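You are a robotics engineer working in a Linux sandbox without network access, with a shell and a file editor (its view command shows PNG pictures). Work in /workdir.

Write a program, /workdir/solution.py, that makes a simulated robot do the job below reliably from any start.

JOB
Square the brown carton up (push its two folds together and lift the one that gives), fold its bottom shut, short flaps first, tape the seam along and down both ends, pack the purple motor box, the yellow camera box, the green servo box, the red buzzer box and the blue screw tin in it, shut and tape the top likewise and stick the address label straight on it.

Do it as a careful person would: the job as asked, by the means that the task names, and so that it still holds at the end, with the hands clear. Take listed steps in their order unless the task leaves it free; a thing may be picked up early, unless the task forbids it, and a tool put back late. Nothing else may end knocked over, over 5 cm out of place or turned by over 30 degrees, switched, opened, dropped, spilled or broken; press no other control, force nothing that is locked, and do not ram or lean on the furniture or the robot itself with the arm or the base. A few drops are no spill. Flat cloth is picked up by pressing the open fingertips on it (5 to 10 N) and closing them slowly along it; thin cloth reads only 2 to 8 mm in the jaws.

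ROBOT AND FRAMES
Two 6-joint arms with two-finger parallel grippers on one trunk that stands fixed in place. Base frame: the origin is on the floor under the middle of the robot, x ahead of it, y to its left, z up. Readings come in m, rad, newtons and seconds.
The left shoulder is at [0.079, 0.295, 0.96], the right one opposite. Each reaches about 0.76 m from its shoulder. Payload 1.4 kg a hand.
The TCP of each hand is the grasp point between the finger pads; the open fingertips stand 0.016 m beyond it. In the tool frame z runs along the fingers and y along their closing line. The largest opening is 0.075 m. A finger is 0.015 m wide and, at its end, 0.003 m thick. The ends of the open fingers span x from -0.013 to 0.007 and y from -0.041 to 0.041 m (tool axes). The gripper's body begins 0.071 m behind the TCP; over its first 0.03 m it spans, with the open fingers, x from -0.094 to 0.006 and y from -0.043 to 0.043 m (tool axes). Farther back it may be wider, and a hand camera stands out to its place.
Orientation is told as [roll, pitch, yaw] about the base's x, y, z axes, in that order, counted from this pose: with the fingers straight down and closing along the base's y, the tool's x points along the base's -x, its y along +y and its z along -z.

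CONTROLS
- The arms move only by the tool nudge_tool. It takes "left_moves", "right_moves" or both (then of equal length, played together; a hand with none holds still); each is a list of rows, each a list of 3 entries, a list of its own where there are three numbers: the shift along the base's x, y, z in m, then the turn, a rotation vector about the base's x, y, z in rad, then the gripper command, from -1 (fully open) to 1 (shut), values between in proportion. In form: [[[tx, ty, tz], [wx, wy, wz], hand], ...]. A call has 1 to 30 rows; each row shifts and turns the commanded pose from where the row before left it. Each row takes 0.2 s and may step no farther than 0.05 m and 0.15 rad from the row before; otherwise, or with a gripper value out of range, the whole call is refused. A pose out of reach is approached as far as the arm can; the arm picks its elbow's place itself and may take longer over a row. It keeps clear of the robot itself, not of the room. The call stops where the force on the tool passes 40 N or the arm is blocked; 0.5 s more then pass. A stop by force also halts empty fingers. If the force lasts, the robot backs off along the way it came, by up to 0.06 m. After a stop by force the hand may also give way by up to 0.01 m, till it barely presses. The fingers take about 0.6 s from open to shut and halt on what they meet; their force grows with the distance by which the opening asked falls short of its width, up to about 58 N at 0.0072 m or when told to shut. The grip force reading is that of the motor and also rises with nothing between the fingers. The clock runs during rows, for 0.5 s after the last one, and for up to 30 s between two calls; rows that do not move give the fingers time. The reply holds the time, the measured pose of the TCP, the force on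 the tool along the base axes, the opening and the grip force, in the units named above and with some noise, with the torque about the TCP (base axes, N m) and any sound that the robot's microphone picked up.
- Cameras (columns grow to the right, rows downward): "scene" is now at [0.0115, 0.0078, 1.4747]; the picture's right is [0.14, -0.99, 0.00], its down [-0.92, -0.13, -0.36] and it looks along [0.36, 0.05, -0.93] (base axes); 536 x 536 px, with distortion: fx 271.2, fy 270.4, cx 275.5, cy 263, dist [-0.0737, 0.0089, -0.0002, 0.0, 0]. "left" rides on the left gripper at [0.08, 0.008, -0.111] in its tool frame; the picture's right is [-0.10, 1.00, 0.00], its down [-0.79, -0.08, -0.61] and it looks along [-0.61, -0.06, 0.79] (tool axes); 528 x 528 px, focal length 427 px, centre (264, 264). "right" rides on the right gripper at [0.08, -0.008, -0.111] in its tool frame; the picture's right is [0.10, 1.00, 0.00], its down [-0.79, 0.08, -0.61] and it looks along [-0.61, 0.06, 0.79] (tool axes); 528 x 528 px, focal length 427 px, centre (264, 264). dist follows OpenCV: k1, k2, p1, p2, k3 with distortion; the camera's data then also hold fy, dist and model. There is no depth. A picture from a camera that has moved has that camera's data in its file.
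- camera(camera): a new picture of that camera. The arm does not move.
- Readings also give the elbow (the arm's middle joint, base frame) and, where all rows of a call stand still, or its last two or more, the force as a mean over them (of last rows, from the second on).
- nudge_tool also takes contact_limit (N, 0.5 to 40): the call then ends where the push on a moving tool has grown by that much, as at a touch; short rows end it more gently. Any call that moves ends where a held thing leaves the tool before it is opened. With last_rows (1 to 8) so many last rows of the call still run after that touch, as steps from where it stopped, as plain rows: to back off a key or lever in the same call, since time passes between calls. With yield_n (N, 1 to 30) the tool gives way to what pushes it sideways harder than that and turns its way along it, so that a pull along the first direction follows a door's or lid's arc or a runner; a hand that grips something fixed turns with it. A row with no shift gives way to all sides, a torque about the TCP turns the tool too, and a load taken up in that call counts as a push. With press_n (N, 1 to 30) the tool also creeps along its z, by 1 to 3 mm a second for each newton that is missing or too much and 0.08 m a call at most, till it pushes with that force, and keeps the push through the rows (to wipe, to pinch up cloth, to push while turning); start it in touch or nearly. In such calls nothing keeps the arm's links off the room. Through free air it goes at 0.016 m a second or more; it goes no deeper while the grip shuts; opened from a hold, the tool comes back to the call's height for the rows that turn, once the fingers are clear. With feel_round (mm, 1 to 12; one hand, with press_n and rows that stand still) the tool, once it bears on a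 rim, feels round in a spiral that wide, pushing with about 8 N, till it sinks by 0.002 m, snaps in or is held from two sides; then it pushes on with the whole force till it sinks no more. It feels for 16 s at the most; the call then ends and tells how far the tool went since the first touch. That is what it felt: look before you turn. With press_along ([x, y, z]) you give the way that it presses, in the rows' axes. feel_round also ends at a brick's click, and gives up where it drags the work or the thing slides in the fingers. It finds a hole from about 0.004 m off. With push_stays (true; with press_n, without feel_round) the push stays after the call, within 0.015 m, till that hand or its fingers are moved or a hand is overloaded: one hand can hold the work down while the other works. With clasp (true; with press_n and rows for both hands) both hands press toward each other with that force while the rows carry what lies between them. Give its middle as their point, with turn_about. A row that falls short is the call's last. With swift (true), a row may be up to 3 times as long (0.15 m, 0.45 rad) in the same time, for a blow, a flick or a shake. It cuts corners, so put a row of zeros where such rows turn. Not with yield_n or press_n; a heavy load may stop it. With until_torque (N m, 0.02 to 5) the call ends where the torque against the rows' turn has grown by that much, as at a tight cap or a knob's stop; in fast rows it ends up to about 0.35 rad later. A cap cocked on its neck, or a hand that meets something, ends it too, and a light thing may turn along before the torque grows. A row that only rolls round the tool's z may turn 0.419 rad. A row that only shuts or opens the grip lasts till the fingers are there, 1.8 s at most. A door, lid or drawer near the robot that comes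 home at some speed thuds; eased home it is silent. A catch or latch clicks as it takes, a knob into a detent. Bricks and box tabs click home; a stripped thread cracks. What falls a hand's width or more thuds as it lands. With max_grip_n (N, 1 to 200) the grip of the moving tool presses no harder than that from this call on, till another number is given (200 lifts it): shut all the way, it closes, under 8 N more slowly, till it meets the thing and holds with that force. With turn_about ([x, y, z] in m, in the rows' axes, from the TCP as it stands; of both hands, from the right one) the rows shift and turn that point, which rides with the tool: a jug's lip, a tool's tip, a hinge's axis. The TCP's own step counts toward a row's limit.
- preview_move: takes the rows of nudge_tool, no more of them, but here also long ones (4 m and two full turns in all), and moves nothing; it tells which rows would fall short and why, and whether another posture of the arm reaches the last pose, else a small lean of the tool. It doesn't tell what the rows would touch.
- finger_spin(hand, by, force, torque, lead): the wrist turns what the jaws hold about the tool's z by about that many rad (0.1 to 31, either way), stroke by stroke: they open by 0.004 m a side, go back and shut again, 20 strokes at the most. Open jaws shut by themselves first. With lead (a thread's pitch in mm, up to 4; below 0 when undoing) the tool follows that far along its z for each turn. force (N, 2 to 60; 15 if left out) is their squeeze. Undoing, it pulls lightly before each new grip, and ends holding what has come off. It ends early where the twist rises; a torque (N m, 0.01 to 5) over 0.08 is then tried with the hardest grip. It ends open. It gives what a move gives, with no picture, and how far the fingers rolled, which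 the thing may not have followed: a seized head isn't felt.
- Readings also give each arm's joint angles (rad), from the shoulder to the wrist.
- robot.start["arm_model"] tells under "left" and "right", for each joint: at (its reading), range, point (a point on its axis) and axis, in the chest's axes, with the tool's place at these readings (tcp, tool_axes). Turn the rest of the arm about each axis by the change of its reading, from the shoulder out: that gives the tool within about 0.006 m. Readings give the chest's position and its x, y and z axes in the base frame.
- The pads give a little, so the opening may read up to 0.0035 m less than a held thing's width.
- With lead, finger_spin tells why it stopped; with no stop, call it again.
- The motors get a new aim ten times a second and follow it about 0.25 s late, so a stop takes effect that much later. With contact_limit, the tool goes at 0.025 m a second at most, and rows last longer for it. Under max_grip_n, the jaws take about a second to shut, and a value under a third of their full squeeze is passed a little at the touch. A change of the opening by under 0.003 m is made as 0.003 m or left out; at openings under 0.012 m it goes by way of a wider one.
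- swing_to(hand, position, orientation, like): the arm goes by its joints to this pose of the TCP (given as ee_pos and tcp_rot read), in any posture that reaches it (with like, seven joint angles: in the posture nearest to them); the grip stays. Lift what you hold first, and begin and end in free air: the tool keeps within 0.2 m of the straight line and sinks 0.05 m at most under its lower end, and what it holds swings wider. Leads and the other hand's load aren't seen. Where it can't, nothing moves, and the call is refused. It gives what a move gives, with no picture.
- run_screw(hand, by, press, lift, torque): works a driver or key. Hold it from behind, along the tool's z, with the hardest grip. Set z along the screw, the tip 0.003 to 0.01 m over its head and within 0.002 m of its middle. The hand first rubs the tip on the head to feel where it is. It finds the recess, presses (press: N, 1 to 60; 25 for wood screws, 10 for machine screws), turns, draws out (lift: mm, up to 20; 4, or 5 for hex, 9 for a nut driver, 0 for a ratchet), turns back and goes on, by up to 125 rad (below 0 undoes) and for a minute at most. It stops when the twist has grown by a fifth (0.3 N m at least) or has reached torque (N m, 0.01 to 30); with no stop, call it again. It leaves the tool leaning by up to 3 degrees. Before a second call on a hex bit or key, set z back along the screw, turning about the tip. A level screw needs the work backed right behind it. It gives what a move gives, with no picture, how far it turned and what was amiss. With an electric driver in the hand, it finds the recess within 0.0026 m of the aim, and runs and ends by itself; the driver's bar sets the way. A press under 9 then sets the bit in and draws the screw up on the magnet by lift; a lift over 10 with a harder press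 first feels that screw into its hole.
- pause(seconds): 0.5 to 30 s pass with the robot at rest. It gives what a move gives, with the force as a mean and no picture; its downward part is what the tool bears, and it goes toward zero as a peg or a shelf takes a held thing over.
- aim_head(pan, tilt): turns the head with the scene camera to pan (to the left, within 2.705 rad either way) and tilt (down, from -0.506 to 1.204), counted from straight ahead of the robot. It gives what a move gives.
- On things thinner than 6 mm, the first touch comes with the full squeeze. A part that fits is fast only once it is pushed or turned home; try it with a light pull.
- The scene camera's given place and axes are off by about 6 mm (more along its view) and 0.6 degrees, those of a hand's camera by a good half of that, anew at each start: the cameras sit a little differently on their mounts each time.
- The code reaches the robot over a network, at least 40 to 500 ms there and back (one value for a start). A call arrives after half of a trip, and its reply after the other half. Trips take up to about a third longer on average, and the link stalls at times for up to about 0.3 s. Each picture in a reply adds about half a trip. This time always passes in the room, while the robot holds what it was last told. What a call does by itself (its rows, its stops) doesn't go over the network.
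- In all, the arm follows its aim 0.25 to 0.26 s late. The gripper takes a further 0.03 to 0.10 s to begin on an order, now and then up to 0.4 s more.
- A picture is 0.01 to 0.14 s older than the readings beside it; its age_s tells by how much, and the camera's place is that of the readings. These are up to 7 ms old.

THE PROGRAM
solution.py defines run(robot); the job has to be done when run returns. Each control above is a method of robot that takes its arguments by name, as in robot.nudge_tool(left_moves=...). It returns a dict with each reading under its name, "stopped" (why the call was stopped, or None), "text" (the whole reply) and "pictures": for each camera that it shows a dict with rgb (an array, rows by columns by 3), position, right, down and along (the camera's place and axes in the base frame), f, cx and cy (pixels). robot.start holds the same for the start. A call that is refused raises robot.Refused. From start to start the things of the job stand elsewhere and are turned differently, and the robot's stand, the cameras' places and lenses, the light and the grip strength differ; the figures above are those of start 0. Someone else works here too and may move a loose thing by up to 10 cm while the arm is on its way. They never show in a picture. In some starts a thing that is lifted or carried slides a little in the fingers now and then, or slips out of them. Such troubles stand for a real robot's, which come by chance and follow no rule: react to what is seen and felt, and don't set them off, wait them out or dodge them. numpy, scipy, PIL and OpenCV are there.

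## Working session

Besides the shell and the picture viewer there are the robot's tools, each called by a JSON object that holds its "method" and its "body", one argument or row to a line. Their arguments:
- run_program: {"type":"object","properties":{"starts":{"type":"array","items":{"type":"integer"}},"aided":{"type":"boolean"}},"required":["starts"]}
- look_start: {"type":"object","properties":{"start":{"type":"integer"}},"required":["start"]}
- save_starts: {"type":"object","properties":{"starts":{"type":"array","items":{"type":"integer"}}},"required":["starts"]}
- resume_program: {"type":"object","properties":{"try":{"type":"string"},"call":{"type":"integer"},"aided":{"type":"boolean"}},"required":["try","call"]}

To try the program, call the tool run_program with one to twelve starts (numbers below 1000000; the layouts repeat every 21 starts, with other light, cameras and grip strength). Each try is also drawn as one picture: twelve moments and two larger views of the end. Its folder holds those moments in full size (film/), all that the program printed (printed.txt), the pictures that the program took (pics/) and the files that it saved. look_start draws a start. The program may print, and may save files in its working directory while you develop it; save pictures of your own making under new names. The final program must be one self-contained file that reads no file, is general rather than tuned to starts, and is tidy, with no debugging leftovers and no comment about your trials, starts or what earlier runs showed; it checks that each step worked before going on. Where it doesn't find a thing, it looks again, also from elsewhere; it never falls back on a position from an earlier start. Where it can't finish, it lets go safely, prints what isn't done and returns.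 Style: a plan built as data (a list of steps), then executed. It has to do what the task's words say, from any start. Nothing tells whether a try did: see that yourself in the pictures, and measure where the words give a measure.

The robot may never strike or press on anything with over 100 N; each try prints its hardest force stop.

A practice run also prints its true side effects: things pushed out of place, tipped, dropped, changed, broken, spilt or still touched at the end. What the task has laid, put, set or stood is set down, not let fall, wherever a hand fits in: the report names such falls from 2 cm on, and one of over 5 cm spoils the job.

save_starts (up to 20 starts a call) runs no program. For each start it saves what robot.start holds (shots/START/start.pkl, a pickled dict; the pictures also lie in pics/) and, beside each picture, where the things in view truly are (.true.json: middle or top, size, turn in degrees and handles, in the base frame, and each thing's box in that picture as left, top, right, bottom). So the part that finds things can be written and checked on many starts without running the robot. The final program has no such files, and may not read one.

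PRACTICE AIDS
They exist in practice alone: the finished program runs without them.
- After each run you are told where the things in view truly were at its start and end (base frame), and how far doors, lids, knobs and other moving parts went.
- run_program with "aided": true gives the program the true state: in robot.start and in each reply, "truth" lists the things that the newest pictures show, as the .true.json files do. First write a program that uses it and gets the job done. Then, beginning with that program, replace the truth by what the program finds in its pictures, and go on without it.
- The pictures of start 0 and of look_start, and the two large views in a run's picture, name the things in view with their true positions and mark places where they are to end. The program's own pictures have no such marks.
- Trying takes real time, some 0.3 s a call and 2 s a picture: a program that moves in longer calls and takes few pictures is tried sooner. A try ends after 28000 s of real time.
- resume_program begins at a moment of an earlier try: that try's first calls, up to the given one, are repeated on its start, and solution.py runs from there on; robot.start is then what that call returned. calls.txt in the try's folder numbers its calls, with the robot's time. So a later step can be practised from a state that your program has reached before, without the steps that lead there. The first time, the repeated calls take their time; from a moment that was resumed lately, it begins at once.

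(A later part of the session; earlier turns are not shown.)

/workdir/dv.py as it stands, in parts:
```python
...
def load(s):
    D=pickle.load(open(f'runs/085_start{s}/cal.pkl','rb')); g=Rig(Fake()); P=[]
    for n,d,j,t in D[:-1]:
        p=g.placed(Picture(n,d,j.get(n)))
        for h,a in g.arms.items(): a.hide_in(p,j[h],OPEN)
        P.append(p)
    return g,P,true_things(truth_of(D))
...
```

```bash
cd /workdir && for d in runs/*104*; do ls $d | head -3; done 2>/dev/null | head; for d in $(ls -d runs/* | grep 104); do echo $d; grep -B3 -A2 "take_label" $d/log.txt | grep -E "take_label" | sed -n '6,9p' | cut -c1-170; done
```

```text
c106.pkl
c122.pkl
c138.pkl
c112.pkl
c137.pkl
c148.pkl
c113.pkl
c138.pkl
c154.pkl
c104.pkl
runs/104_start117
729 1289 2 take_label:2760/follow:549 lF[-3  0  3] o31.8 492.2,269.7,75.2  
730 1290 2 take_label:2760/follow:549 lF[-3 -1  3] o31.8 505.0,269.1,76.6  
731 1291 2 take_label:2760/follow:549 lF[-4  0  3] o31.8 514.7,269.2,74.8  
732 1293 4 lay_label:2780/take_label:2761 lF[-2 -1  4] o0.4 518.5,269.1,80.3  
runs/104_start22
632 1130 2 take_label:2760/follow:549 lF[-2  1  3] o32.0 479.6,345.0,75.5  
633 1131 2 take_label:2760/follow:549 lF[-3 -1  3] o32.0 492.8,344.5,76.0  
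634 1132 2 take_label:2760/follow:549 lF[-2  0  3] o32.0 502.9,344.7,76.6  
635 1134 4 lay_label:2780/take_label:2761 lF[-4  1  6] o0.0 506.1,344.9,83.1  
runs/104_start30
665 1238 2 take_label:2760/follow:549 lF[-2  0  2] o32.0 480.8,400.7,77.9  
666 1239 2 take_label:2760/follow:549 lF[-3 -1  3] o32.0 495.1,403.1,76.9  
667 1240 2 take_label:2760/follow:549 lF[-3 -1  4] o32.0 502.9,405.3,75.2  
668 1241 4 lay_label:2780/take_label:2761 lF[-3  0  3] o0.0 506.6,406.4,84.0 stopped in row 2 (left hand): the force on the tool passed i 
runs/104_start32
616 1109 2 take_label:2760/follow:549 lF[-3  0  3] o32.0 582.0,274.6,76.8  
617 1110 2 take_label:2760/follow:549 lF[-4  0  3] o32.0 594.4,270.6,76.6  
618 1111 2 take_label:2760/follow:549 lF[-4 -1  3] o32.0 603.0,268.3,75.6  
619 1112 4 lay_label:2780/take_label:2761 lF[-6  1  3] o0.0 604.3,267.7,79.2  
runs/104_start34
1191 1927 3 take_label:2760/follow:549 lF[-3  0  4] o31.9 452.0,335.4,78.6  
1192 1928 2 take_label:2760/follow:549 lF[-3  0  3] o31.9 463.7,333.7,76.4  
1193 1928 2 take_label:2760/follow:549 lF[-2  0  3] o31.9 472.9,332.0,75.4  
1194 1930 4 lay_label:2780/take_label:2761 lF[-6  2  6] o0.2 476.4,331.8,82.1  
runs/104_start35
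728 1249 2 take_label:2760/follow:549 lF[-1  1  3] o31.9 449.9,456.2,76.8  
729 1250 2 take_label:2760/follow:549 lF[-3 -2  3] o31.9 461.1,452.2,74.6  
730 1250 2 take_label:2760/follow:549 lF[-1  1  3] o31.9 470.4,446.5,74.7  
731 1252 4 lay_label:2780/take_label:2761 lF[-3  1  4] o0.3 472.1,446.4,81.4  
runs/104_start37
631 1190 3 take_label:2760/follow:549 lF[-2  0  3] o32.1 456.4,293.6,79.4  
632 1192 2 take_label:2760/follow:549 lF[-2  0  3] o32.1 466.2,298.9,74.9  
633 1193 2 take_label:2760/follow:549 lF[-2 -1  3] o32.1 477.0,303.3,76.3  
634 1194 4 lay_label:2780/take_label:2761 lF[-4 -2  5] o0.1 478.1,303.4,79.8  
runs/104_start57
688 1360 2 take_label:2760/follow:549 lF[-1  0  3] o32.0 431.0,314.5,75.4  
689 1362 2 take_label:2760/follow:549 lF[-2  0  3] o32.0 445.7,317.3,76.9  
690 1363 2 take_label:2760/follow:549 lF[-2 -1  2] o32.0 453.5,317.8,75.0  
691 1364 4 lay_label:2780/take_label:2761 lF[-4 -2  3] o0.0 457.2,318.6,82.4  
```

```bash
cd /workdir && cat src/e_things.py
```

```text
# ---------------------------------------------------------------------------------------------------------------------
# The things on the table
# ---------------------------------------------------------------------------------------------------------------------

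TIN, RED, YELLOW = 'blue screw tin', 'red buzzer box', 'yellow camera box'
GREEN, PURPLE = 'green servo box', 'purple motor box'
SIZES = {TIN: vec(0.043, 0.043, 0.032), RED: vec(0.052, 0.028, 0.026), YELLOW: vec(0.042, 0.042, 0.036),
         GREEN: vec(0.050, 0.030, 0.034), PURPLE: vec(0.045, 0.045, 0.048)}
LABEL = vec(0.114, 0.076, 0.0004)

# The tape gun in its own frame: x to the nose, y to its back, z along the roller.
ROLLER, ROLL = vec(0.143, -0.052, 0), vec(0.036, 0.0085, 0)
GUN_BALLS = np.array([(x, -0.017, 0, 0.019) for x in (-0.14, -0.11, -0.08, -0.05)]
                     + [(*(ROLL + 0.03 * heading(a)), 0.034) for a in range(0, 360, 60)]
                     + [(x, y, z, 0.014) for x, y in ((0.144, -0.053), (0.134, -0.035), (0.11, -0.04))
                        for z in (-0.016, 0.016)])

# The carton in its own frame: x along the seams, z along the walls' height.
LENGTH, WIDTH, FLAP, CARD = 0.22, 0.15, 0.076, 0.003
HALF = vec(0.1135, 0.078, 0.0475)                       # outside, with the flaps shut
LONG_HINGE, SHORT_HINGE = 0.045, 0.042


class Thing:
    """Something that stands at a place (x, y, yaw), with its middle at some height over the table. It shows from
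    above as a patch of its colour and area around its mark; turns are the yaws worth trying on such a patch."""

    height, mark, turns = 0.0, np.zeros(3), (0, 90)
    doubt = vec(0.008, 0.008, 8)

    def __init__(self, place=(0, 0, 0)):
        self.place = np.array(place, float)

    def changed(self, **changes):
        other = copy.deepcopy(self)
        other.__dict__.update(changes)
        return other

    def pose(self):
        return vec(*self.place[:2], TABLE + self.height), yawed(self.place[2])

    def part(self, centre, half):
        p, R = self.pose()
        return Box(p + R @ centre, R, np.array(half))

    def yaws(self, long_side):
        return long_side + np.array(self.turns)

    def solids(self):
        return [block(self.colour, box) for box in self.boxes()]

    def balls(self, radius=0.012):
        """Centres and radii of balls spread over the thing."""
        centres = [box.centre + grid(*(np.linspace(-h, h, 1 + int(h / 0.012)) * (h >= 0.012) for h in box.half)).T
                   @ box.axes.T for box in self.boxes()]
        return np.concatenate(centres), np.full(sum(map(len, centres)), radius)

    def surroundings(self, radius):
        """Balls over the ground under and around the thing."""
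        centres, radii = self.balls(radius)
        return level(centres, TABLE + 0.02), radii

    def credit(self, picture):
        """How well details other than the outline agree with a picture, up to about 1."""
        return 1.0


class Bench(Thing):
    colour, area, height, mark, doubt = 'table', 0.45, -0.04, Z * 0.04, vec(0.015, 0.015, 1)
    half = vec(0.313, 0.45, 0.04)

    def yaws(self, long_side):
        return [0]

    def boxes(self):
        return [self.part(np.zeros(3), self.half)]

    def solids(self):
        return [block(self.colour, self.part(Z * 0.039, self.half - Z * 0.039))]

    def neighbour(self):
        """The space of the things on the next bench."""
        return self.part(vec(0.2, -self.half[1] - 0.3, 0.03), (0.3, 0.24, 0.06))

    def room(self, points):
        """How far points are inside the top's edges."""
        p, R = self.pose()
        return (self.half - np.abs((points - p) @ R))[..., :2].min(-1)


class Board(Thing):
    """The sheet of instructions that leans at the back; its place is the middle of its lower edge."""

    colour, area, mark, doubt = 'white', 0.09, vec(0.07, 0, 0.13), vec(0.02, 0.02, 5)
    width, length, lean = 0.42, 0.302, 28.6

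    def yaws(self, long_side):
        return [-8, 8]

    def boxes(self):
        p, R = self.pose()
        R = R @ about(Y, self.lean)
        return [Box(p + R @ vec(0.002, 0, self.length / 2), R, vec(0.002, self.width / 2, self.length / 2)),
                self.part(vec(0.12, 0, 0.06), vec(0.06, self.width / 2, 0.06))]

    def solids(self):
        return [block('white', self.boxes()[0])]


class Item(Thing):
    turns = (0, 45, 90)

    def __init__(self, name):
        super().__init__()
        self.size, self.round, self.colour = SIZES[name], name == TIN, name.split()[0]
        self.height, self.mark, self.area = self.size[2] / 2, Z * self.size[2] / 4, 1.3 * self.size[0] * self.size[1]

    def boxes(self):
        return [self.part(np.zeros(3), self.size / 2)]

    def solids(self):
        return [drum(self.colour, *self.pose(), self.size[0] / 2, self.size[2])] if self.round else super().solids()


class Feeder(Thing):
    """The label feeder. Its place is that of the label, with x towards the label's free end."""

    colour, area, height, loaded = 'white', LABEL[0] * LABEL[1], 0.0752, True

    def yaws(self, long_side):
        return [180 + wrap(long_side, 180)]

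    def boxes(self):
        body = self.part(vec(-0.026, 0, -0.038), vec(0.061, 0.062, 0.0375))
        return [body] + [self.part(np.zeros(3), LABEL / 2)] * self.loaded

    def solids(self):
        return [block(colour, box) for colour, box in zip((None, 'white'), self.boxes())]


class Label(Thing):
    """The label on the shut carton."""

    colour, height = 'white', 2 * HALF[2] + 0.001

    def boxes(self):
        return [self.part(np.zeros(3), LABEL / 2)]


class Gun(Thing):
    colour, area, height, mark, turns = 'tape', 0.008, 0.029, ROLL + Z * 0.01, range(0, 360, 24)

    def boxes(self):
        return [self.part(ROLL, (0.05, 0.05, 0.029)), self.part(vec(-0.08, -0.018, -0.007), (0.074, 0.012, 0.022)),
                self.part(vec(0.12, -0.04, 0), (0.036, 0.024, 0.029))]

    def solids(self):
        return gun_solids(*self.pose())


def gun_solids(p, R):
    return [drum('tape', p + R @ (ROLL + Z * 0.001), R, 0.054, 0.0485),
            drum('red', p + R @ (ROLL + Z * 0.0253), R, 0.037, 0.002),
            block('red', Box(p + R @ vec(-0.0884, -0.018, 0.0005), R, vec(0.0645, 0.0095, 0.015))),
            drum('dark', p + R @ ROLLER, R, 0.0115, 0.0525)]


class Carton(Thing):
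    """The carton. While it lies on a long wall, its place is that wall's middle. skew is the angle at the fold that
    gives (90 when square). flaps holds the angles (0 straight on, 90 shut) of the flaps at -z and at +z, each in the
    order of the walls at -y, +x, +y and -x. When it stands, +z is the upper end."""

    colour, doubt = 'card', vec(0.008, 0.008, 3)

    def __init__(self):
        super().__init__()
        self.lying, self.skew, self.flaps = True, 2.0, np.zeros((2, 4))

    @property
    def height(self):
        return 0.004 if self.lying else 0.048 if self.flaps[0, 0] > 80 else LONG_HINGE + FLAP

    @property
    def mark(self):
        return vec(-cos(self.skew), 0, sin(self.skew)) * WIDTH / 2 * self.lying

    @property
    def area(self):
        return 0.09 if self.lying else 0.06

    def yaws(self, long_side):
        return long_side + vec(0, 180) if self.skew < 10 else self.place[2] + np.arange(-80, 81, 20)

    def pose(self):
        p, R = super().pose()
        return (p + R @ self.mark, R @ about(X, 90)) if self.lying else (p, R)

    def credit(self, picture):
        """The flat carton shows which way round it lies by the dark slots between its upper flaps."""
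        if self.skew > 10:
            return 1.0
        p, R = Thing.pose(self)
        x, y = np.meshgrid(np.linspace(-0.009, 0.009, 13), np.outer((-1, 1), np.linspace(0.055, 0.11, 8)))
        shade = sample(picture.image, picture.project(p + np.stack([x + LENGTH / 2 - WIDTH, y, 0 * x + 0.006], -1) @ R.T))
        return 0.7 + np.median(1 - shade[..., 0].min(1) / shade[..., 0].max(1))

    def side(self, direction):
        """Index, upper hinge and outward normal of the wall that faces most nearly in a direction."""
        walls = self.boxes()[::3]
        i = int(np.argmax([wall.axes[:, 2] @ direction for wall in walls]))
        return i, walls[i].centre + Z * walls[i].half[0], walls[i].axes[:, 2]

    def tape_shares(self, picture):
        """How much of the upper seam, and of its run down the near wall, is more vivid than the card beside it."""
        middle, along = self.pose()[0], self.side(-X)[2]
        seam = middle + HALF[2] * Z + times(np.linspace(-0.1, 0.1, 11), along)
        leg = middle + HALF[0] * along + times(np.linspace(0.016, 0.04, 4), Z)
        lanes = times(vec(0, 0.05, -0.05), np.cross(Z, along))
        vivid = [sample(picture.hsv, picture.project(points[:, None] + lanes))[..., 1] for points in (seam, leg)]
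        return [np.mean(lane[:, 0] - lane[:, 1:].max(1) > 0.1) for lane in vivid]

    def with_flap(self, side, angle):
        other = self.changed()
        other.flaps[1, side] = angle
        return other

    def boxes(self):
        """Each wall, followed by its two flaps."""
        (p, R), across = self.pose(), heading(180 - self.skew) * WIDTH
        folds = [(X * LENGTH * a + across * b) / 2 for a, b in ((-1, -1), (1, -1), (1, 1), (-1, 1), (-1, -1))]
        plates = []
        for i, (a, b) in enumerate(zip(folds, folds[1:])):
            along, hinge = unit(b - a), SHORT_HINGE if i % 2 else LONG_HINGE
            out, half = vec(along[1], -along[0], 0), norm(b - a) / 2
            middle = (a + b) / 2 + out * (CARD / 2 + 0.0005 * (i % 2))
            plates.append(Box(p + R @ middle, R @ np.array([Z, along, out]).T, vec(hinge, half, CARD / 2)))
            for end, angle in zip((-Z, Z), self.flaps[:, i]):
                up = end * cos(angle) - out * sin(angle)
                plates.append(Box(p + R @ (middle + end * hinge + up * FLAP / 2),
                                  R @ np.array([up, along, end * sin(angle) + out * cos(angle)]).T,
                                  vec(FLAP / 2, half - 0.0035, CARD / 2)))
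        return plates
```

```bash
cd /workdir && python - <<'E'
import json,glob
f=sorted(glob.glob('shots/1000/pics/*scene*.true.json'))[0]
for t in json.load(open(f)) if isinstance(json.load(open(f)),list) else json.load(open(f))['things']:
    if 'label' in t['name'] or 'bench' in t['name'] or 'table' in t['name']: print(t)
E
sed -n '655,675p' runs/104_start30/log.txt | cut -c1-260; ls runs/104_start30/pics | tail -30 | head -14
```

```text
{'name': 'address label', 'centre': [0.512, 0.328, 0.815], 'size': [0.076, 0.114, 0.0], 'yaw': -98.0, 'tilt': 0, 'foot_top_z': [0.814, 0.816], 'box': [176, 223, 201, 255]}
{'name': 'label feeder', 'centre': [0.538, 0.325, 0.777], 'size': [0.12, 0.118, 0.075], 'yaw': -98.0, 'tilt': 0, 'foot_top_z': [0.74, 0.815], 'box': [176, 215, 219, 267]}
613 1146 2 tape_top:2612/round_edge:2536 rF[ 1  0 -6] o21.8 552.4,-26.7,305.7  
614 1148 2 tape_top:2612/round_edge:2536 rF[ 7  2 -3] o21.8 540.8,-24.0,311.2  
615 1149 2 run_tape:2663/tape_top:2613 rF[ 8  3 -2] o21.8 523.9,-20.2,304.5  
616 1150 2 run_tape:2663/tape_top:2615 rF[-4 -2 -6] o21.8 525.0,-19.2,303.0  
617 1151 2 run_tape:2663/tape_top:2615 rF[-6 -2 -3] o21.8 525.7,-19.8,301.4  
618 1152 1 run_tape:2663/tape_top:2615 rF[3 0 3] o21.8 524.0,-14.4,301.0  
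619 1153 4 run_tape:2663/tape_top:2616 lF[-5  3  1] o37.2 423.5,16.8,99.2  
620 1155 7 run_tape:2663/tape_top:2618 lF[ 4 -3 -1] o0.0 431.4,134.2,121.9  
621 1158 7 run_tape:2663/tape_top:2620 rF[5 2 1] o21.8 481.8,8.4,297.9  {'heard': 'rip'}
622 1160 7 run_tape:2663/tape_top:2620 rF[5 2 1] o21.8 435.5,27.4,294.5  {'heard': 'rip'}
623 1162 6 run_tape:2663/tape_top:2620 rF[4 3 2] o21.8 392.1,44.2,289.7  {'heard': 'rip'}
624 1163 6 run_tape:2663/tape_top:2620 rF[3 4 0] o21.8 350.6,62.7,283.8  {'heard': 'rip'}
625 1165 6 run_tape:2663/tape_top:2620 rF[2 2 1] o21.8 308.3,78.7,276.0  {'heard': 'rip'}
626 1167 6 run_tape:2663/tape_top:2620 rF[ 1 -1  3] o21.8 266.5,96.0,268.6  {'heard': 'rip'}
627 1168 3 run_tape:2663/tape_top:2620 rF[ 0 -3  2] o21.8 251.0,102.6,265.3  {'heard': 'rip'}
628 1172 13 tape_near_wall:2627/travel:1313 lF[-9  4 -2] o0.0 486.7,20.9,130.6  
629 1174 3 run_tape:2664/tape_near_wall:2628 lF[0 0 3] o0.0 483.1,22.2,111.4  
630 1174 1 run_tape:2664/tape_near_wall:2630 lF[-1  1  2] o0.0 483.6,21.4,103.3  
631 1176 7 run_tape:2664/tape_near_wall:2631 lF[ 6 -3  9] o0.0 477.9,26.4,95.1  
632 1178 3 run_tape:2664/tape_near_wall:2632 rF[ 0 -2  3] o21.8 234.5,111.0,258.4  
633 1180 4 run_tape:2664/tape_near_wall:2633 rF[ 0  0 -8] o21.8 237.1,112.1,265.2  
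681_right.json
681_right.png
682_scene.json
682_scene.png
689_scene.json
689_scene.png
691_left.json
691_left.png
692_scene.json
692_scene.png
705_scene.json
705_scene.png
727_scene.json
727_scene.png
```

```bash
cd /workdir && cat src/j_packing.py
```

```text
# ---------------------------------------------------------------------------------------------------------------------
# Picking the things up, setting them aside and packing them
# ---------------------------------------------------------------------------------------------------------------------

# The hand that packs a thing, its place in the carton (to the left, ahead) and how far the hand may lean there. The
# places leave room for the short flaps to be folded far in.
Slot = namedtuple('Slot', 'hand left ahead leans')
SLOTS = {TIN: Slot('right', 0.085, 0, (36, 50)), RED: Slot('left', -0.068, 0, (25, 40)),
         GREEN: Slot('right', 0.027, 0.027, (12, 25)), YELLOW: Slot('right', -0.018, 0.027, (-3, 9)),
         PURPLE: Slot('left', 0, -0.028, (5, 15))}
FLOOR = TABLE + 0.0065
Grasp = namedtuple('Grasp', 'choice pitch width')
Held = namedtuple('Held', 'name item width pose way')   # its pose in the tool frame, and the way it was taken by


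def grasps(item, awkward=False):
    """Ways to take a thing from above: groups of (facing, pitch, offset from its middle, width between the jaws).
    For packing, an oblong thing is taken by its ends, so that it comes to lie across the carton."""
    pitches = range(-15 * awkward, 56, 5)
    if item.round:
        return [(*options(range(0, 360, 15), pitches, [0]), item.size[0])]
    groups = ((90, 270), *item.size[:2]), ((0, 180), *item.size[1::-1])
    return [(*options(item.place[2] + vec(*turns), pitches, vec(0, 1, -1)[:1 + 2 * awkward] * (depth / 2 - 0.011)), width)
            for turns, width, depth in groups[:1 + int(awkward or item.size[0] == item.size[1])]]


def grasp_poses(item, facing, pitch, offset, heights):
    point = level(item.place, TABLE + max(item.size[2] - 0.012, 0.02)) + times(offset, heading(facing))
    return point + times(heights, Z), tool(leaning(heading(facing), pitch), -heading(facing))


def plan_grasp(cell, name):
    """The best grasp from which a thing can be lowered into its slot."""
    item, slot, found = cell.world[name], SLOTS[name], []
    for (facing, pitch, offset, width), slack in itertools.product(grasps(item), (0.02, 0.013)):
        mismatch = np.abs(pitch - np.clip(pitch, *slot.leans))
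        cost = 0.006 * mismatch + 0.001 * np.abs(pitch - np.mean(slot.leans)) + 9 * (mismatch > 25) - 15 * slack
        poses = grasp_poses(item, facing, pitch, offset, vec(0.06, 0.03, 0))
        choice = cell.choose(slot.hand, poses, width + slack, cost, (name, BENCH), room=0.008)
        if choice.way and mismatch[choice.index] <= 25:
            found.append(Grasp(choice, pitch[choice.index, 0], width + slack))
    return max(found, key=lambda grasp: grasp.choice.score, default=None)


def pick(cell, name, hand, way, width):
    """Takes a thing by way of three waypoints and lifts it."""
    rig = cell.rig
    cell.travel(hand, way[0], width)
    way = cell.confirm(name, way, hand, 'scene')
    Servo(rig).follow(hand, [way[1], way[2], way[2]])
    item = cell.world[name]
    if np.abs(rig.jaws(hand, 0, max_grip_n=20) - item.size).min() > 0.006:
        rig.jaws(hand, width)
        rig.move({hand: way[0]}, 0.02)
        raise Trouble(f'the fingers missed the {name}')
    (p, R), (centre, axes) = rig.pose(hand), cell.world.things.pop(name).pose()
    spot = (centre - p) @ R * vec(1, 0, 1)
    cell.load[hand] = np.array([np.r_[spot, norm(item.size) / 2 - 0.008]])
    cell.held[hand] = Held(name, item, rig.opening(hand), (spot, R.T @ axes), way)
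    with carrying(cell, hand):
        rig.go({hand: way[0]}, step=0.02)


@contextlib.contextmanager
def carrying(cell, hand):
    """Watches over the thing in a hand. If it gets lost on the way, it has to be looked for afresh."""
    held = cell.held[hand]
    try:
        yield
    finally:
        if cell.rig.opening(hand) < held.width - 0.008:
            cell.load[hand], cell.world.things[held.name] = NO_LOAD, cell.held.pop(hand).item
            cell.lost.add(held.name)
            raise Trouble(f'the {held.name} slipped out of the fingers')


def set_down(cell, hand, way, into=None):
    """Lowers the thing in a hand along some waypoints, opens the jaws a little and comes back the same way."""
    servo = Servo(cell.rig)
    with carrying(cell, hand):
        cell.travel(hand, way[0])
        way = cell.confirm(into, way, 'scene') if into else way
        for pose in way:
            servo.go({hand: pose}, step=0.015)
            require(cell.rig.opening(hand) > cell.held[hand].width - 0.008, 'the hand is empty')
    cell.rig.jaws(hand, cell.held.pop(hand).width + 0.012)
    cell.load[hand] = NO_LOAD
    cell.rig.go({hand: [shifted(pose, servo.lead[hand]) for pose in way[-2::-1]]}, step=0.02)


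def free_places(cell, name, keep_out):
    """Places on the table for a thing, the best first: near, clear of all else, and outside the work's area."""
    item, world = cell.world[name], cell.world
    points = grid(np.arange(0.28, 0.71, 0.015), np.arange(-0.5, 0.5, 0.015), [TABLE + item.height]).T
    points = points[(world[BENCH].room(points) > 0.035) & (norm(points - item.pose()[0]) < 0.3)]
    gap = box_gaps(points[:, None], 0.03, world.boxes(name, BENCH)).min(1)
    if keep_out:
        gap = np.minimum(gap, (norm(points[:, None] - keep_out[0]) - keep_out[1]).min(1) - 0.022)
    middle = level(work_spot(cell, TAPING_SPOT), points[0, 2])
    cost = (0.3 * norm(points - item.pose()[0]) + 2 * np.maximum(0.04 - gap, 0) + 2 * np.maximum(points[:, 0] - 0.62, 0)
            + 2 * np.maximum(0.21 - norm(points - middle), 0)
            + np.maximum(0.04 - box_gaps(points[:, None], 0.03, (cell.gun_rest or world[GUN]).boxes()).min(1), 0))
    return points[gap > 0.012][np.argsort(cost[gap > 0.012])]


def set_aside(cell, name, keep_out=None):
    """Moves a thing to a free place, turned so that it can be packed from there. Returns whether there was a way."""
    item, world, home = cell.world[name], cell.world, cell.rig.arms[SLOTS[name].hand].home
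    blocked = None
    for point in free_places(cell, name, keep_out)[:120:3]:
        moved = item.changed(place=level(point, bearing(point - home) + 90))
        cell.world = world.having({name: moved})
        later = plan_grasp(cell, name)
        cell.world = world
        if not later or later.choice.blockers:
            continue
        found, period = [], 180 if item.size[0] > item.size[1] else 90
        for (facing, pitch, offset, width), hand, slack in itertools.product(grasps(item, True), SIDE, (0.02, 0.013)):
            turn = wrap(moved.place[2] - item.place[2], period) * (not item.round)
            poses = zip(grasp_poses(item, facing, pitch, offset, vec(0.06, 0.03, 0)),
                        grasp_poses(moved, facing + turn, pitch, offset, vec(0.06, 0.02, 0.001)))
            poses = [np.concatenate([np.broadcast_to(part, (len(pitch), 3) + part.shape[2:]) for part in pair], 1)
                     for pair in poses]
            cost = 0.002 * np.abs(pitch) + 12 * np.abs(offset) - 15 * slack
            choice = cell.choose(hand, poses, width + slack, cost, (name, BENCH), room=0.008)
            found.append((choice, width + slack))
        choice, width = max(found, key=lambda pair: pair[0].score)
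        if choice.way and not choice.blockers:
            break
        blocked = blocked or choice.blockers and choice
    else:
        if blocked:
            raise InTheWay(blocked.blockers, blocked.swept)
        return False
    pick(cell, name, choice.hand, choice.way[:3], width)
    set_down(cell, choice.hand, choice.way[3:])
    cell.world.things[name] = moved
    return True


def plan_descent(cell, name, grasp):
    """Waypoints that lower the thing in the hand into its slot."""
    slot, carton = SLOTS[name], cell.carton
    (_, item, width, held, _), left = cell.held[slot.hand], carton.side(Y)[2]
    ahead, inwards = away(left), -left * SIDE[slot.hand]
    least, most = slot.leans
    lean, extra = options(np.r_[np.linspace(least, most, 4), least - 5, most + 5, most + 10], range(0, 41, 8))
    u = vec(1, 0.75, 0.5, 0.25, 0.1, 0)
    R = about(np.cross(-Z, ahead), 7 * slot.ahead / 0.027) @ tool(leaning(inwards, lean), -inwards)
    corners = held[0] + grid(*((-h, h) for h in item.size / 2 * (0.85, 0.85, 1) ** np.int_(item.round))).T @ held[1].T
    drop = apply(R[:, :, None], corners)[..., 2].min(-1)
    middle = level(carton.place) + left * slot.left + ahead * slot.ahead
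    p = level(middle - apply(R, held[0])) + times(FLOOR + 0.001 - drop, Z)
    p = p + times(u, 0.165 * Z - 0.6 * slot.ahead * ahead)
    outwards = heading(bearing(middle - cell.rig.arms[slot.hand].home))
    R = about(np.cross(outwards, Z), extra * np.maximum(2 * u - 1, 0)) @ R
    walls = [plate._replace(half=plate.half - 0.004) for plate in carton.boxes()]
    cost = 0.006 * np.abs(lean - grasp.pitch) + 0.002 * extra + 0.08 * np.abs(lean - np.clip(lean, least, most))
    return best_of(cell.choose(slot.hand, (p, R), width + 0.004, cost, (CARTON, BENCH), walls, room=0.008)).way


def in_carton(cell, name, pictures):
    """Whether pictures show a thing's colour inside the carton."""
    item, (p, R) = Item(name), cell.carton.pose()
    points = level(p, FLOOR + 0.8 * item.size[2]) + grid(np.arange(-0.104, 0.105, 0.004),
                                                         np.arange(-0.068, 0.069, 0.004), [0]).T @ R.T
    for picture in pictures:
        shown = points[sample(picture.likeness(item.colour) * picture.clear, picture.project(points)[:, None])[:, 0] > 0.5]
        for plate in cell.carton.solids():
            shown = shown[entry(plate.corners, picture.p, shown - picture.p) > 1]
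        if len(shown) * 0.004 ** 2 > 0.15 * item.area:
            return True
    return False


def make_graspable(cell, name):
    """Sets a thing down where the packing hand can take it. If there is no room for that, the tape gun goes back to
    its place, or the carton is drawn aside."""
    world, spot = cell.world, work_spot(cell, PACKING_SPOT)
    if not set_aside(cell, name):
        cell.world = world.having({GUN: cell.gun_home})
        behind_gun, cell.world = plan_grasp(cell, name), world
        if behind_gun:
            put_gun_back(cell)
        else:
            keep_out = cell.carton.changed(place=spot).surroundings(0.03)
            drag(cell, spot + 0.06 * unit(level(spot - world[name].place)))
            cell.look(CARTON, name)
            require(set_aside(cell, name, keep_out), f'the {name} cannot be taken')
    cell.look(name)


def is_packed(cell, name, closely):
    """Looks for a thing in the carton: with the head, and closely with a hand as well."""
    cell.park()
    if in_carton(cell, name, cell.pictures('scene')):
        return True
    views = (cell.view(hand, cell.carton.pose()[0], 0.1 * X - 0.25 * SIDE[hand] * Y - Z, 0.3) for hand in SIDE)
    return closely and any(in_carton(cell, name, [view]) for view in views)


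def pack(cell, name):
    hand = SLOTS[name].hand
    cell.look(CARTON)
    if not is_packed(cell, name, name in cell.lost):
        cell.look(name)
        if not plan_grasp(cell, name):
            make_graspable(cell, name)
        slide_to(cell, PACKING_SPOT, 2)
        require(grasp := plan_grasp(cell, name), f'the {name} cannot be taken')
        item = cell.world[name]
        pick(cell, name, hand, best_of(grasp.choice).way, grasp.width)
        set_down(cell, hand, plan_descent(cell, name, grasp), CARTON)
        if not in_carton(cell, name, cell.pictures(hand, 'scene')) and not is_packed(cell, name, True):
            cell.world.things[name] = item
            cell.lost.add(name)
            raise Trouble(f'the {name} is not in the carton')
    cell.world.things.pop(name, None)
    cell.lost.discard(name)
```

```bash
cd /workdir && cat src/g_cell.py
```

```text
# ---------------------------------------------------------------------------------------------------------------------
# The work cell: choosing poses, travelling and looking
# ---------------------------------------------------------------------------------------------------------------------

Choice = namedtuple('Choice', 'score hand index way blockers swept')
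NO_LOAD = np.zeros((0, 4))
HEAD_TILT = 1.0
PARKED = {hand: (vec(0.33, 0.42 * side, 1.05), about(Y, -25) @ DOWN) for hand, side in SIDE.items()}


class InTheWay(Trouble):
    """Some of the things to be packed stand where a move needs room."""

    def __init__(self, names, swept):
        super().__init__('no room because of the ' + ' and the '.join(names))
        self.names, self.swept = names, swept


class Moved(Trouble):
    """A thing is no longer where the move was planned for."""


def best_of(*choices):
    """The best of some choices, provided that it is possible and nothing stands in its way."""
    best = max(choices, key=lambda choice: choice.score)
    require(best.way, 'no pose of the hand has the reach and the room')
    if best.blockers:
        raise InTheWay(best.blockers, best.swept)
    return best


class Cell:
    def __init__(self, robot):
        self.rig, self.world = Rig(robot), World()
        self.load = dict.fromkeys(SIDE, NO_LOAD)        # balls of what each hand carries, in its tool frame
        self.padding = 0.025                            # added to the hands until the arms are calibrated
        self.held = {}                                  # the thing to be packed that a hand carries
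        self.grip = self.gun_home = self.gun_rest = None
        self.outcomes = []                              # states that the carton may be in, the likeliest first
        self.lost = set()                               # things that are not where they were last seen
        self.doubted = np.zeros(2)                      # where a last look has failed to show a thing
        self.stuck = set()                              # things that could not be set aside

    @property
    def carton(self):
        return self.world[CARTON]

    def expect(self, name, **changes):
        self.world.things[name] = self.world[name].changed(**changes)
        if 'place' in changes:
            self.stuck.clear()

    def hand(self, hand, width=None):
        fingers = hand_balls(self.rig.width[hand] if width is None else width)
        return np.vstack([fingers, self.load[hand]]) + vec(0, 0, 0, self.padding)

    def arm_balls(self, hand):
        return self.rig.arms[hand].balls(self.rig.joints(hand), self.hand(hand))

    def items(self, *left_out):
        """The things that can be set aside."""
        return [name for name in self.world.things if name in SIZES and name not in (*left_out, *self.stuck)]

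    def choose(self, hand, poses, width, cost=0.0, skip=(), extra=(), other=None, room=0.012):
        """Picks from poses (options by waypoints) the option with the most reach and room and the least cost.
        skip names things that may be touched; extra boxes and the other arm's balls may not."""
        arm, items = self.rig.arms[hand], self.items(*skip)
        balls = hand_balls(self.rig.width[hand] if width is None else width) + vec(0, 0, 0, self.padding)
        p, R = poses[0], np.broadcast_to(poses[1], poses[0].shape + (3,))
        q = arm.joints(p, R)
        margin = arm.margin(q).min(1)
        hope = np.where(margin > 0.03, np.minimum(margin, 0.25) - np.ravel(cost), -np.inf)
        boxes = [self.world[name].boxes()[0] for name in items] + self.world.boxes(*skip, *items) + list(extra)
        score, index, order = -np.inf, None, np.argsort(-hope)
        for some in np.split(order, range(30, len(order), 30)):
            if not len(some := some[hope[some] > score]):
                break
            gaps = arm.gaps(q[some], balls, boxes, other).min(1)
            blocked = gaps[:, :len(items)] < 0.003
            tightest = np.minimum(np.where(blocked, 1, gaps[:, :len(items)]).min(1, initial=room),
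                                  gaps[:, len(items):].min(1))
            scores = np.where(tightest > 0.001, hope[some] - 0.3 * (1 - tightest / room) - blocked.sum(1), -np.inf)
            if scores.max() > score:
                score, index, blockers = scores.max(), some[scores.argmax()], blocked[scores.argmax()]
        if index is None:
            return Choice(score, hand, None, [], [], None)
        return Choice(score, hand, index, list(zip(p[index], R[index])), list(itertools.compress(items, blockers)),
                      joined(arm.balls(q[index], balls)))

    def need_room(self, *ball_sets):
        """Makes sure that no thing that can be set aside stands within some sets of balls."""
        balls = joined(*ball_sets)
        if names := [name for name in self.items() if box_gaps(*balls, self.world[name].boxes()).min() < 0]:
            raise InTheWay(names, balls)

    def way_to(self, hand, pose, width):
        """Waypoints that lead a hand to a pose through free air."""
        rig, arm = self.rig, self.rig.arms[hand]
        width = rig.width[hand] if width is None else width
        start, goal = arm.joints(*rig.aim[hand]), arm.joints(*pose[:2])
        require(arm.margin(goal) > -0.03, 'a pose is out of reach')
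        path = arm.route(start if arm.margin(start) > -0.2 else rig.joints(hand), goal,
                         self.hand(hand, max(width, rig.width[hand])), self.world.boxes(), self.arm_balls(OTHER[hand]))
        return [pose + (width,) for pose in arm.poses_along(path, 0.025 if len(self.load[hand]) else 0.038)]

    def travel(self, hand, pose, width=None):
        self.rig.go({hand: self.way_to(hand, pose, width)}, step=0.04, hold=1)

    def travel_both(self, poses, widths=(None, None)):
        """Moves the hands together where they keep apart that way, else one after the other."""
        ways = {hand: self.way_to(hand, pose, width) for (hand, pose), width in zip(poses.items(), widths)}
        rows, balls = np.arange(max(map(len, ways.values()))), []
        for hand, way in ways.items():
            arm, (p, R, _) = self.rig.arms[hand], map(np.array, zip(*way))
            balls += arm.balls(arm.joints(p, R)[np.minimum(rows, len(way) - 1)], self.hand(hand, OPEN))
        apart = ball_gap(*balls)
        if apart.min() > min(0.07, apart[0] - 0.005, apart[-1] - 0.005) > 0.02:
            self.rig.go(ways, step=0.04, hold=1)
        else:
            for (hand, pose), width in zip(poses.items(), widths):
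                self.travel(hand, pose, width)

    def park(self, *hands):
        """Takes hands out of the way and out of the head's view."""
        poses = {hand: PARKED[hand] for hand in hands or SIDE if not self.parked(hand)}
        if len(poses) == 2:
            self.travel_both(poses)
        elif poses:
            self.travel(*next(iter(poses.items())))
        for hand in poses:
            if not len(self.load[hand]) and self.rig.off_course(hand):
                self.rig.take_over(hand)

    def parked(self, hand):
        return norm(self.rig.aim[hand][0] - PARKED[hand][0]) < 0.03

    def pictures(self, *cameras):
        pictures = [self.rig.picture(camera) for camera in cameras]
        for picture, hand in itertools.product(pictures, SIDE):
            p, R = self.rig.pose(hand)
            for ball in self.load[hand]:
                picture.hide((p + R @ ball[:3])[None], ball[3:] + 0.005)
        return pictures

    def view(self, hand, target, direction, distance):
        """A picture of a point from the hand's camera, taken from about a direction and distance."""
        rng, (spot, axes), arm = np.random.default_rng(0), self.rig.eye[hand], self.rig.arms[hand]
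        along = unit(unit(direction) + rng.normal(0, 0.3, (3000, 3)) * rng.random((3000, 1)))
        far = distance * np.exp(rng.normal(0, 0.12, 3000))
        R = tool(along, rng.normal(size=(3000, 3))) @ about(X, -12) @ axes.T
        p, R = at(target - times(far, along), R, spot)
        cost = (np.arccos(np.minimum(along @ unit(direction), 1)) + np.abs(np.log(far / distance))
                + 0.4 * np.nan_to_num(norm((arm.joints(p, R) - self.rig.joints(hand)) * JOINT_LEVER)))
        choice = self.choose(hand, (p[:, None], R[:, None]), None, cost, other=self.arm_balls(OTHER[hand]), room=0.05)
        require(choice.way and not choice.blockers, 'the hand finds no place to look from')
        self.travel(hand, choice.way[0])
        return self.pictures(hand)[0]

    def other_views(self):
        """Pictures of the table from ever other places."""
        self.park()
        yield self.pictures('scene')
        for pan in (0.3, -0.3):
            self.rig.call('aim_head', pan=pan, tilt=HEAD_TILT + 0.1)
            pictures = self.pictures('scene')
            self.rig.call('aim_head', pan=0, tilt=HEAD_TILT)
            yield pictures
        for y, hand in itertools.product((0.27, 0.08), SIDE):
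            picture = self.view(hand, vec(0.5, y * SIDE[hand], TABLE), leaning(X, 15), 0.36)
            self.park(hand)
            yield [picture]

    def search(self, name, pictures):
        if found := self.world.search(name, self.world[name], pictures):
            self.world.things[name] = found
            self.lost.discard(name)

    def look(self, *names):
        """Looks at the table afresh. The named things are searched for until they are found."""
        self.park()
        pictures = self.pictures('scene')
        if self.outcomes or self.carton.lying:
            self.world.things[CARTON], self.outcomes = self.world.likeliest(self.outcomes or [self.carton], pictures), []
        for name in [name for name in self.world.things if name not in (BENCH, BOARD)]:
            thing, result = self.world.refine(name, self.world[name], pictures)
            if result.seen > 0.35 and result.match > GOOD_MATCH:
                self.world.things[name] = thing
                self.lost.discard(name)
            elif result.seen > 0.35 or name in self.lost:
                self.lost.add(name)
                self.search(name, pictures)
        views = self.other_views()
        while lost := sorted(self.lost & set(names)):
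            require(pictures := next(views, None), f'the {lost[0]} is nowhere to be seen')
            for name in lost:
                self.search(name, pictures)
        self.park()

    def confirm(self, name, way, *cameras):
        """A last look before the hand closes in. Returns the waypoints, shifted along with the thing."""
        before, pictures = self.world[name], self.pictures(*cameras)
        after, result = self.world.refine(name, before, pictures)
        if result.seen < 0.25:
            return way
        if result.match < GOOD_MATCH:
            singly = [self.world.refine(name, before, [picture]) for picture in pictures]
            after, result = max(singly, key=lambda pair: pair[1].match * (pair[1].seen > 0.25))
        if result.match < GOOD_MATCH:
            if norm(before.place[:2] - self.doubted) < 0.008:
                return way                              # it has been found there again from elsewhere
            self.doubted = before.place[:2].copy()
            self.lost.add(name)
            self.search(name, pictures)
            raise Moved(f'the {name} is not where it was')
        if getattr(before, 'round', False):
            after.place[2] = before.place[2]
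        self.world.things[name] = after
        if norm(after.place[:2] - before.place[:2]) > 0.012:
            raise Moved(f'the {name} has been shifted')
        (p0, R0), (p1, R1) = before.pose(), after.pose()
        return [(p1 + R1 @ R0.T @ (pose[0] - p0), R1 @ R0.T @ pose[1]) + tuple(pose[2:]) for pose in way]

    def approach_carton(self, ways, widths, *cameras):
        """Brings both hands to their first waypoints and has a last look. Returns the corrected waypoints."""
        self.travel_both({hand: way[0] for hand, way in ways.items()}, widths)
        both = iter(self.confirm(CARTON, sum(ways.values(), []), 'scene', *cameras))
        return {hand: [next(both) for _ in way] for hand, way in ways.items()}

    def measure_carton(self, pictures, place=1.0, skew=0.0, flaps=0.0):
        """Takes over the carton's place and shape from pictures, if they fit. Returns how well they do."""
        carton, result = self.world.reshape(self.carton, pictures, place, skew, flaps)
        if result.match > GOOD_MATCH:
            self.world.things[CARTON] = carton
        return result.match

    def see_carton(self, place=2.0, skew=0.0, flaps=0.0):
        """Parks the arms and measures the carton, which has to be in about the expected state."""
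        self.park()
        pictures = self.pictures('scene')
        if self.measure_carton(pictures, place, skew, flaps) <= GOOD_MATCH:
            self.look(CARTON)
            require(self.measure_carton(pictures, place, skew, flaps) > GOOD_MATCH, 'the carton is not as expected')
        return pictures[0]

    def flap_pair(self):
        """The indices of the flaps to the left and right."""
        return [self.carton.side(Y * SIDE[hand])[0] for hand in SIDE]

    def see_flap_pair(self):
        """Measures the carton and returns the angles of the flaps to its left and right, whatever they are."""
        picture = self.see_carton(skew=3, flaps=4)
        for side in self.flap_pair():
            angles = np.arange(-60, 141, 6)
            merits = [agreement(self.carton.with_flap(side, angle).solids(), picture) for angle in angles]
            self.carton.flaps[1, side] = angles[np.argmax(merits - np.abs(angles - self.carton.flaps[1, side]) / 15)]
        self.measure_carton([picture], 0.5, 2, 4)
        return self.carton.flaps[1, self.flap_pair()]

    def expect_flap_pair(self, angle):
        self.carton.flaps[1, self.flap_pair()] = angle


def calibration_poses(cell, hand, count):
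    """Postures, as different as can be, in which the hand's camera sees much of the things."""
    rng, arm, (spot, axes) = np.random.default_rng(0), cell.rig.arms[hand], cell.rig.eye[hand]
    marks = [thing.pose()[0] for name, thing in cell.world.things.items() if name not in (BENCH, BOARD, CARTON)] * 2
    marks = np.array(marks + [plate.centre for plate in cell.carton.boxes()[6:]])
    p = rng.uniform((0.26, -0.12, 0.87), (0.56, 0.42, 1.02), (30000, 3)) * vec(1, SIDE[hand], 1)
    R = tool(level(rng.normal(0, 0.6, p.shape), -1), rng.normal(size=p.shape))
    rays = marks - (p + R @ spot)[:, None]
    x, y, depth = np.moveaxis(rays @ (R @ axes), 2, 0)
    in_view = (np.abs(x) < 0.55 * depth) & (y > -0.55 * depth) & (y < np.where(np.abs(x) < 0.18 * depth, 0.2, -0.15) * depth)
    shown = (in_view & (depth < 0.5) & (unit(rays)[..., 2] < -0.45)).sum(1)
    q = arm.joints(p, R)
    good = np.flatnonzero((arm.margin(q) > 0.15) & (shown >= 5))
    good = good[arm.gaps(q[good], cell.hand(hand, OPEN), cell.world.boxes()).min(1) > 0.035]
    picks = [good[shown[good].argmax()]]
    while len(picks) < count:
        novelty = norm((q[good, None] - q[picks]) * vec(1, 1, 1, 1, 1, 0.6)).min(1)
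        picks.append(good[np.argmax(novelty * np.sqrt(np.minimum(shown[good], 10)))])
    now = cell.rig.joints(hand)
    while picks:
        picks.sort(key=lambda i: -norm((q[i] - now) * JOINT_LEVER))
        now = q[picks.pop()]
        yield arm.pose(now)


def get_ready(cell):
    """Finds all things and calibrates the robot against them."""
    rig = cell.rig
    rig.call('aim_head', pan=0, tilt=HEAD_TILT)
    cell.world = World()
    for pictures in cell.other_views():
        if not (missing := cell.world.survey(pictures)):
            break
    require(not missing, 'not found: ' + ', '.join(missing))
    pictures = cell.pictures('scene')
    for hand in SIDE:
        for pose in calibration_poses(cell, hand, 9):
            with contextlib.suppress(Trouble):          # any posture serves, so one may be left out
                cell.travel(hand, pose, OPEN)
                pictures += cell.pictures(hand)
        cell.park(hand)
    match, count = calibrate(rig, cell.world, pictures)
    require(match > GOOD_MATCH and count >= 6, 'the pictures of the hands do not agree')
    cell.padding = 0.0
    for name in (BENCH, BOARD):
        cell.world.things[name] = cell.world.refine(name, cell.world[name], pictures[:1])[0]
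```

```bash
cd /workdir && tail -25 e9.txt | cut -c1-200; ls -la e8.txt e9.txt; awk 'length>120{print FILENAME": "FNR": "length}' src/*.py | wc -l; cat ed.py; cat dry.py | head -80
```

```text
0 1150s/41s [1] aside blue 0.04, aside green 0.12, push 0.49,0.05,105 [2] aside yellow 0.11 [5] aside green 0.13 [13] aside red 0.03
1 1071s/26s [1] aside blue 0.15, aside yellow 0.13, push 0.54,0.05,104
2 1107s/31s [1] aside yellow 0.10, aside yellow 0.29, aside blue 0.22, push 0.49,0.03,87
3 1091s/29s [1] aside yellow 0.13, aside blue 0.12, aside green 0.21, push 0.54,-0.01,91 [15] plan_descent:r m0.08
4 1028s/24s [1] aside blue 0.25, slide 0.49,0.12,87 [15] aside yellow 0.06
5 1092s/25s [1] aside blue 0.23, STUCK green 0.00, aside yellow 0.04, push 0.56,0.04,82 [6] aside green 0.17
6 1122s/31s [1] aside blue 0.08, aside green 0.26, aside yellow 0.04, push 0.52,0.02,88 [5] aside blue 0.05
7 867s/23s [1] aside blue 0.24, aside green 0.12, aside yellow 0.22, push 0.54,0.03,87 [16] pack:l m0.09 [20] <a finger missed its flap> FAIL @tape_seam:2679/g:56/run_tape:2656/hold_flaps:2590
8 851s/27s [1] aside yellow 0.08, aside blue 0.05, push 0.48,-0.04,101 [20] <a finger missed its flap> FAIL @tape_seam:2679/g:56/run_tape:2656/hold_flaps:2590
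9 947s/27s [1] aside blue 0.06, push 0.51,0.11,118, aside blue 0.11, aside yellow 0.16, push 0.56,0.06,91 [2] aside green 0.27 [5] aside yellow 0.17 [20] <a finger missed its flap> FAIL @tape_seam:267
10 1148s/36s [1] aside yellow 0.08, push 0.53,0.07,91, aside green 0.16, push 0.52,-0.00,115, aside green 0.15, aside blue 0.13, push 0.56,-0.05,93
11 964s/22s [1] plan_opening:r m0.06
12 1153s/38s [1] aside blue 0.04, aside blue 0.27, aside yellow 0.17, aside purple 0.06, push 0.52,0.04,95, aside yellow 0.14, STUCK green 0.00, push 0.53,-0.03,89
13 1150s/33s [1] aside blue 0.13, aside green 0.13, aside yellow 0.10, aside purple 0.05, slide 0.45,0.09,88, push 0.46,0.02,92
14 1132s/36s [1] aside blue 0.05, aside purple 0.17, push 0.53,0.16,107, aside yellow 0.08, push 0.56,0.13,93 [6] aside green 0.17 [15] plan_descent:r m0.10
15 1081s/32s [1] aside yellow 0.09, aside green 0.29, push 0.46,0.04,89
16 1100s/33s [1] aside blue 0.15, aside yellow 0.08, push 0.50,0.01,89 [5] aside yellow 0.04
17 1070s/32s [1] aside yellow 0.07, aside blue 0.03, push 0.51,-0.01,87
18 1057s/31s [1] aside blue 0.07, push 0.46,0.01,98
19 1101s/32s [1] aside blue 0.10, aside yellow 0.12, slide 0.48,0.00,87, push 0.49,-0.05,87 [21] plan_label:l m0.05
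20 1147s/35s [1] aside yellow 0.06, aside blue 0.18, aside green 0.26, push 0.54,0.01,107, STUCK green 0.00, push 0.56,-0.02,94 [13] aside red 0.06
-rw-r--r-- 1 agent agent 2836 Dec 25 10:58 e8.txt
-rw-r--r-- 1 agent agent 2476 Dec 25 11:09 e9.txt
13
import glob
def sub(f,a,b,n=1):
    f=glob.glob('/workdir/src/'+f+'*')[0]; s=open(f).read(); assert s.count(a)==n,(f,a[:60],s.count(a)); open(f,'w').write(s.replace(a,b))
def setdef(f,name,new):
    """replace a top-level def/class"""
    import re
    f=glob.glob('/workdir/src/'+f+'*')[0]; s=open(f).read(); m=re.search(r'^(def|class) '+name+r'\b.*?(?=^\S|\Z)',s,re.S|re.M); assert m,name
    tail=m.group(0)[len(m.group(0).rstrip('\n')):]; open(f,'w').write(s[:m.start()]+new.strip('\n')+tail+s[m.end():])
"""kinematic dry run of the PLAN on the modelled layouts"""
from dv import *
import sys,traceback
V=False
class Dry:
    def __init__(s):
        s.start=pickle.load(open('/workdir/shots/0/start.pkl','rb')); s.r=dict(s.start); s.r['right_ft_force']=[0,0,0]; s.A={h:Arm(h) for h in SIDE}; s.t=0
        s.P={h:(np.array(s.r[h+'_ee_pos']),Rotation.from_euler('xyz',s.r[h+'_tcp_rot']).as_matrix()@DOWN) for h in SIDE}; s.low=9
    def rep(s,**k):
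        for h,(p,R) in s.P.items(): s.r[h+'_ee_pos']=p; s.r[h+'_tcp_rot']=Rotation.from_matrix(R@DOWN).as_euler('xyz'); s.r[h+'_joint angles']=np.insert(s.A[h].joints(p,R),2,0)
        return {**s.r,'stopped':None,'heard':'rip',**k}
    def nudge_tool(s,left_moves=None,right_moves=None,contact_limit=None,**k):
        if contact_limit: return s.rep(stopped='touch')
        s.t+=0.2*len(left_moves or right_moves)+0.7
        for h,M in(('left',left_moves),('right',right_moves)):
            for d,w,gr in M or []:
                assert norm(d)<=0.05 and norm(w)<=0.15,('row',d,w); p,R=s.P[h]; s.P[h]=p+d,spin(w)@R; m=s.A[h].reach(s.P[h])
                if m<-0.02 : s.low=min(s.low,m)
                if m<-5: raise Trouble('DRY out of reach '+h)
                s.r[h+'_opening']=(1-gr)/2*OPEN if gr<1 else s.shut(h)
        return s.rep()
    def shut(s,h):
        p=s.P[h][0]; c=s.cell
        if h in c.held: return c.held[h].width
        for n in [n for n in c.world.things if n in SIZES]:
            if norm(c.world[n].pose()[0]-p)<0.025: return c.world[n].size[0]
        if h=='right' and(c.grip or GUN in c.world.things and norm(c.world[GUN].pose()[0]-p)<0.08): return HANDLE
        return 0.003
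    def pause(s,seconds): s.t+=seconds; return s.rep()
    def aim_head(s,**k): return s.rep()
Cell.pictures=lambda s,*c:[None]
def _look(s,*n):
    s.park()
    if s.outcomes: s.world.things[CARTON]=s.outcomes[0]; s.outcomes=[]
    if NOISE:
        for k,t in s.world.things.items():
            if k not in(BENCH,BOARD): t.place=t.place+RNG.normal(0,1,3)*(0.0007,0.0007,0.4)
Cell.look=_look; NOISE=int(os.environ.get('NOISE',0)); RNG=np.random.default_rng(NOISE)
_ex=Cell.expect
def ex(s,n,**k):
    if NOISE and 'place' in k: k['place']=k['place']+RNG.normal(0,1,3)*(0.005,0.005,2)
    if NOISE and 'skew' in k and k['skew']<80: k['skew']+=RNG.uniform(-8,3); k['place']=s.carton.place+(0.011,0.01,2)+RNG.normal(0,1,3)*(0.003,0.003,1)
    elif NOISE and 'place' in k and s.carton.lying and s.carton.skew>20: k['skew']=s.carton.skew-RNG.uniform(2,6)
    _ex(s,n,**k)
Cell.expect=ex
Cell.confirm=lambda s,n,w,*c:w
Cell.measure_carton=lambda s,*a,**k:1
Cell.see_flap_pair=lambda s:(s.park(),s.carton.flaps[1,s.flap_pair()])[1]
import dv
dv.measure_grip=lambda *a:None; dv.layers_gape=lambda *a:True
Roller.felt=lambda s,n:0
_rq=dv.require
dv.require=lambda c,m:None if "missed its flap" in m else _rq(c,m)
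TAPED=[0]
Carton.tape_shares=lambda s,p:[TAPED[0]]*2
def _after(name,v):
    f=getattr(dv,name)
    def g(*a): f(*a); TAPED[0]=v
    setattr(dv,name,g)
_after('run_tape',1); _after('swing_over',0)
World.refine=lambda s,n,t,p,k=1:(t,Fit(0,1,1))
_rg=Roller.go
def rg(s,*a,**k): m=s.middle; a=list(a); a[4:5]=[min(x,0.01) for x in a[4:5]]; _rg(s,*a,**k); s.middle=m
Roller.go=rg
_in=[False]
def _inc(c,n,p): return n not in c.world.things
dv.in_carton=_inc
_sa=dv.set_aside
def sa(c,n,k=None): p=c.world[n].place; r=_sa(c,n,k); LOG.append(f"{'aside' if r else 'STUCK'} {n.split()[0]} {norm((c.world[n].place-p)[:2]):.2f}"); return r
dv.set_aside=sa
_pc=dv.push_carton
def pc(c):
    if os.environ.get('NOPUSH') or not _pc(c): return False
    LOG.append('push %.2f,%.2f,%.0f'%tuple(c.carton.place)); PICS.append(topview(c.world,'push')); return True
dv.push_carton=pc; PICS=[]
_sf=dv.slide_carton
def sf(c): _sf(c); LOG.append('slide %.2f,%.2f,%.0f'%tuple(c.carton.place)); PICS.append(topview(c.world,'slide'))
dv.slide_carton=sf
_ch=Cell.choose
def ch(s,hand,poses,width,cost=0.0,skip=(),extra=(),other=None,room=0.012):
```

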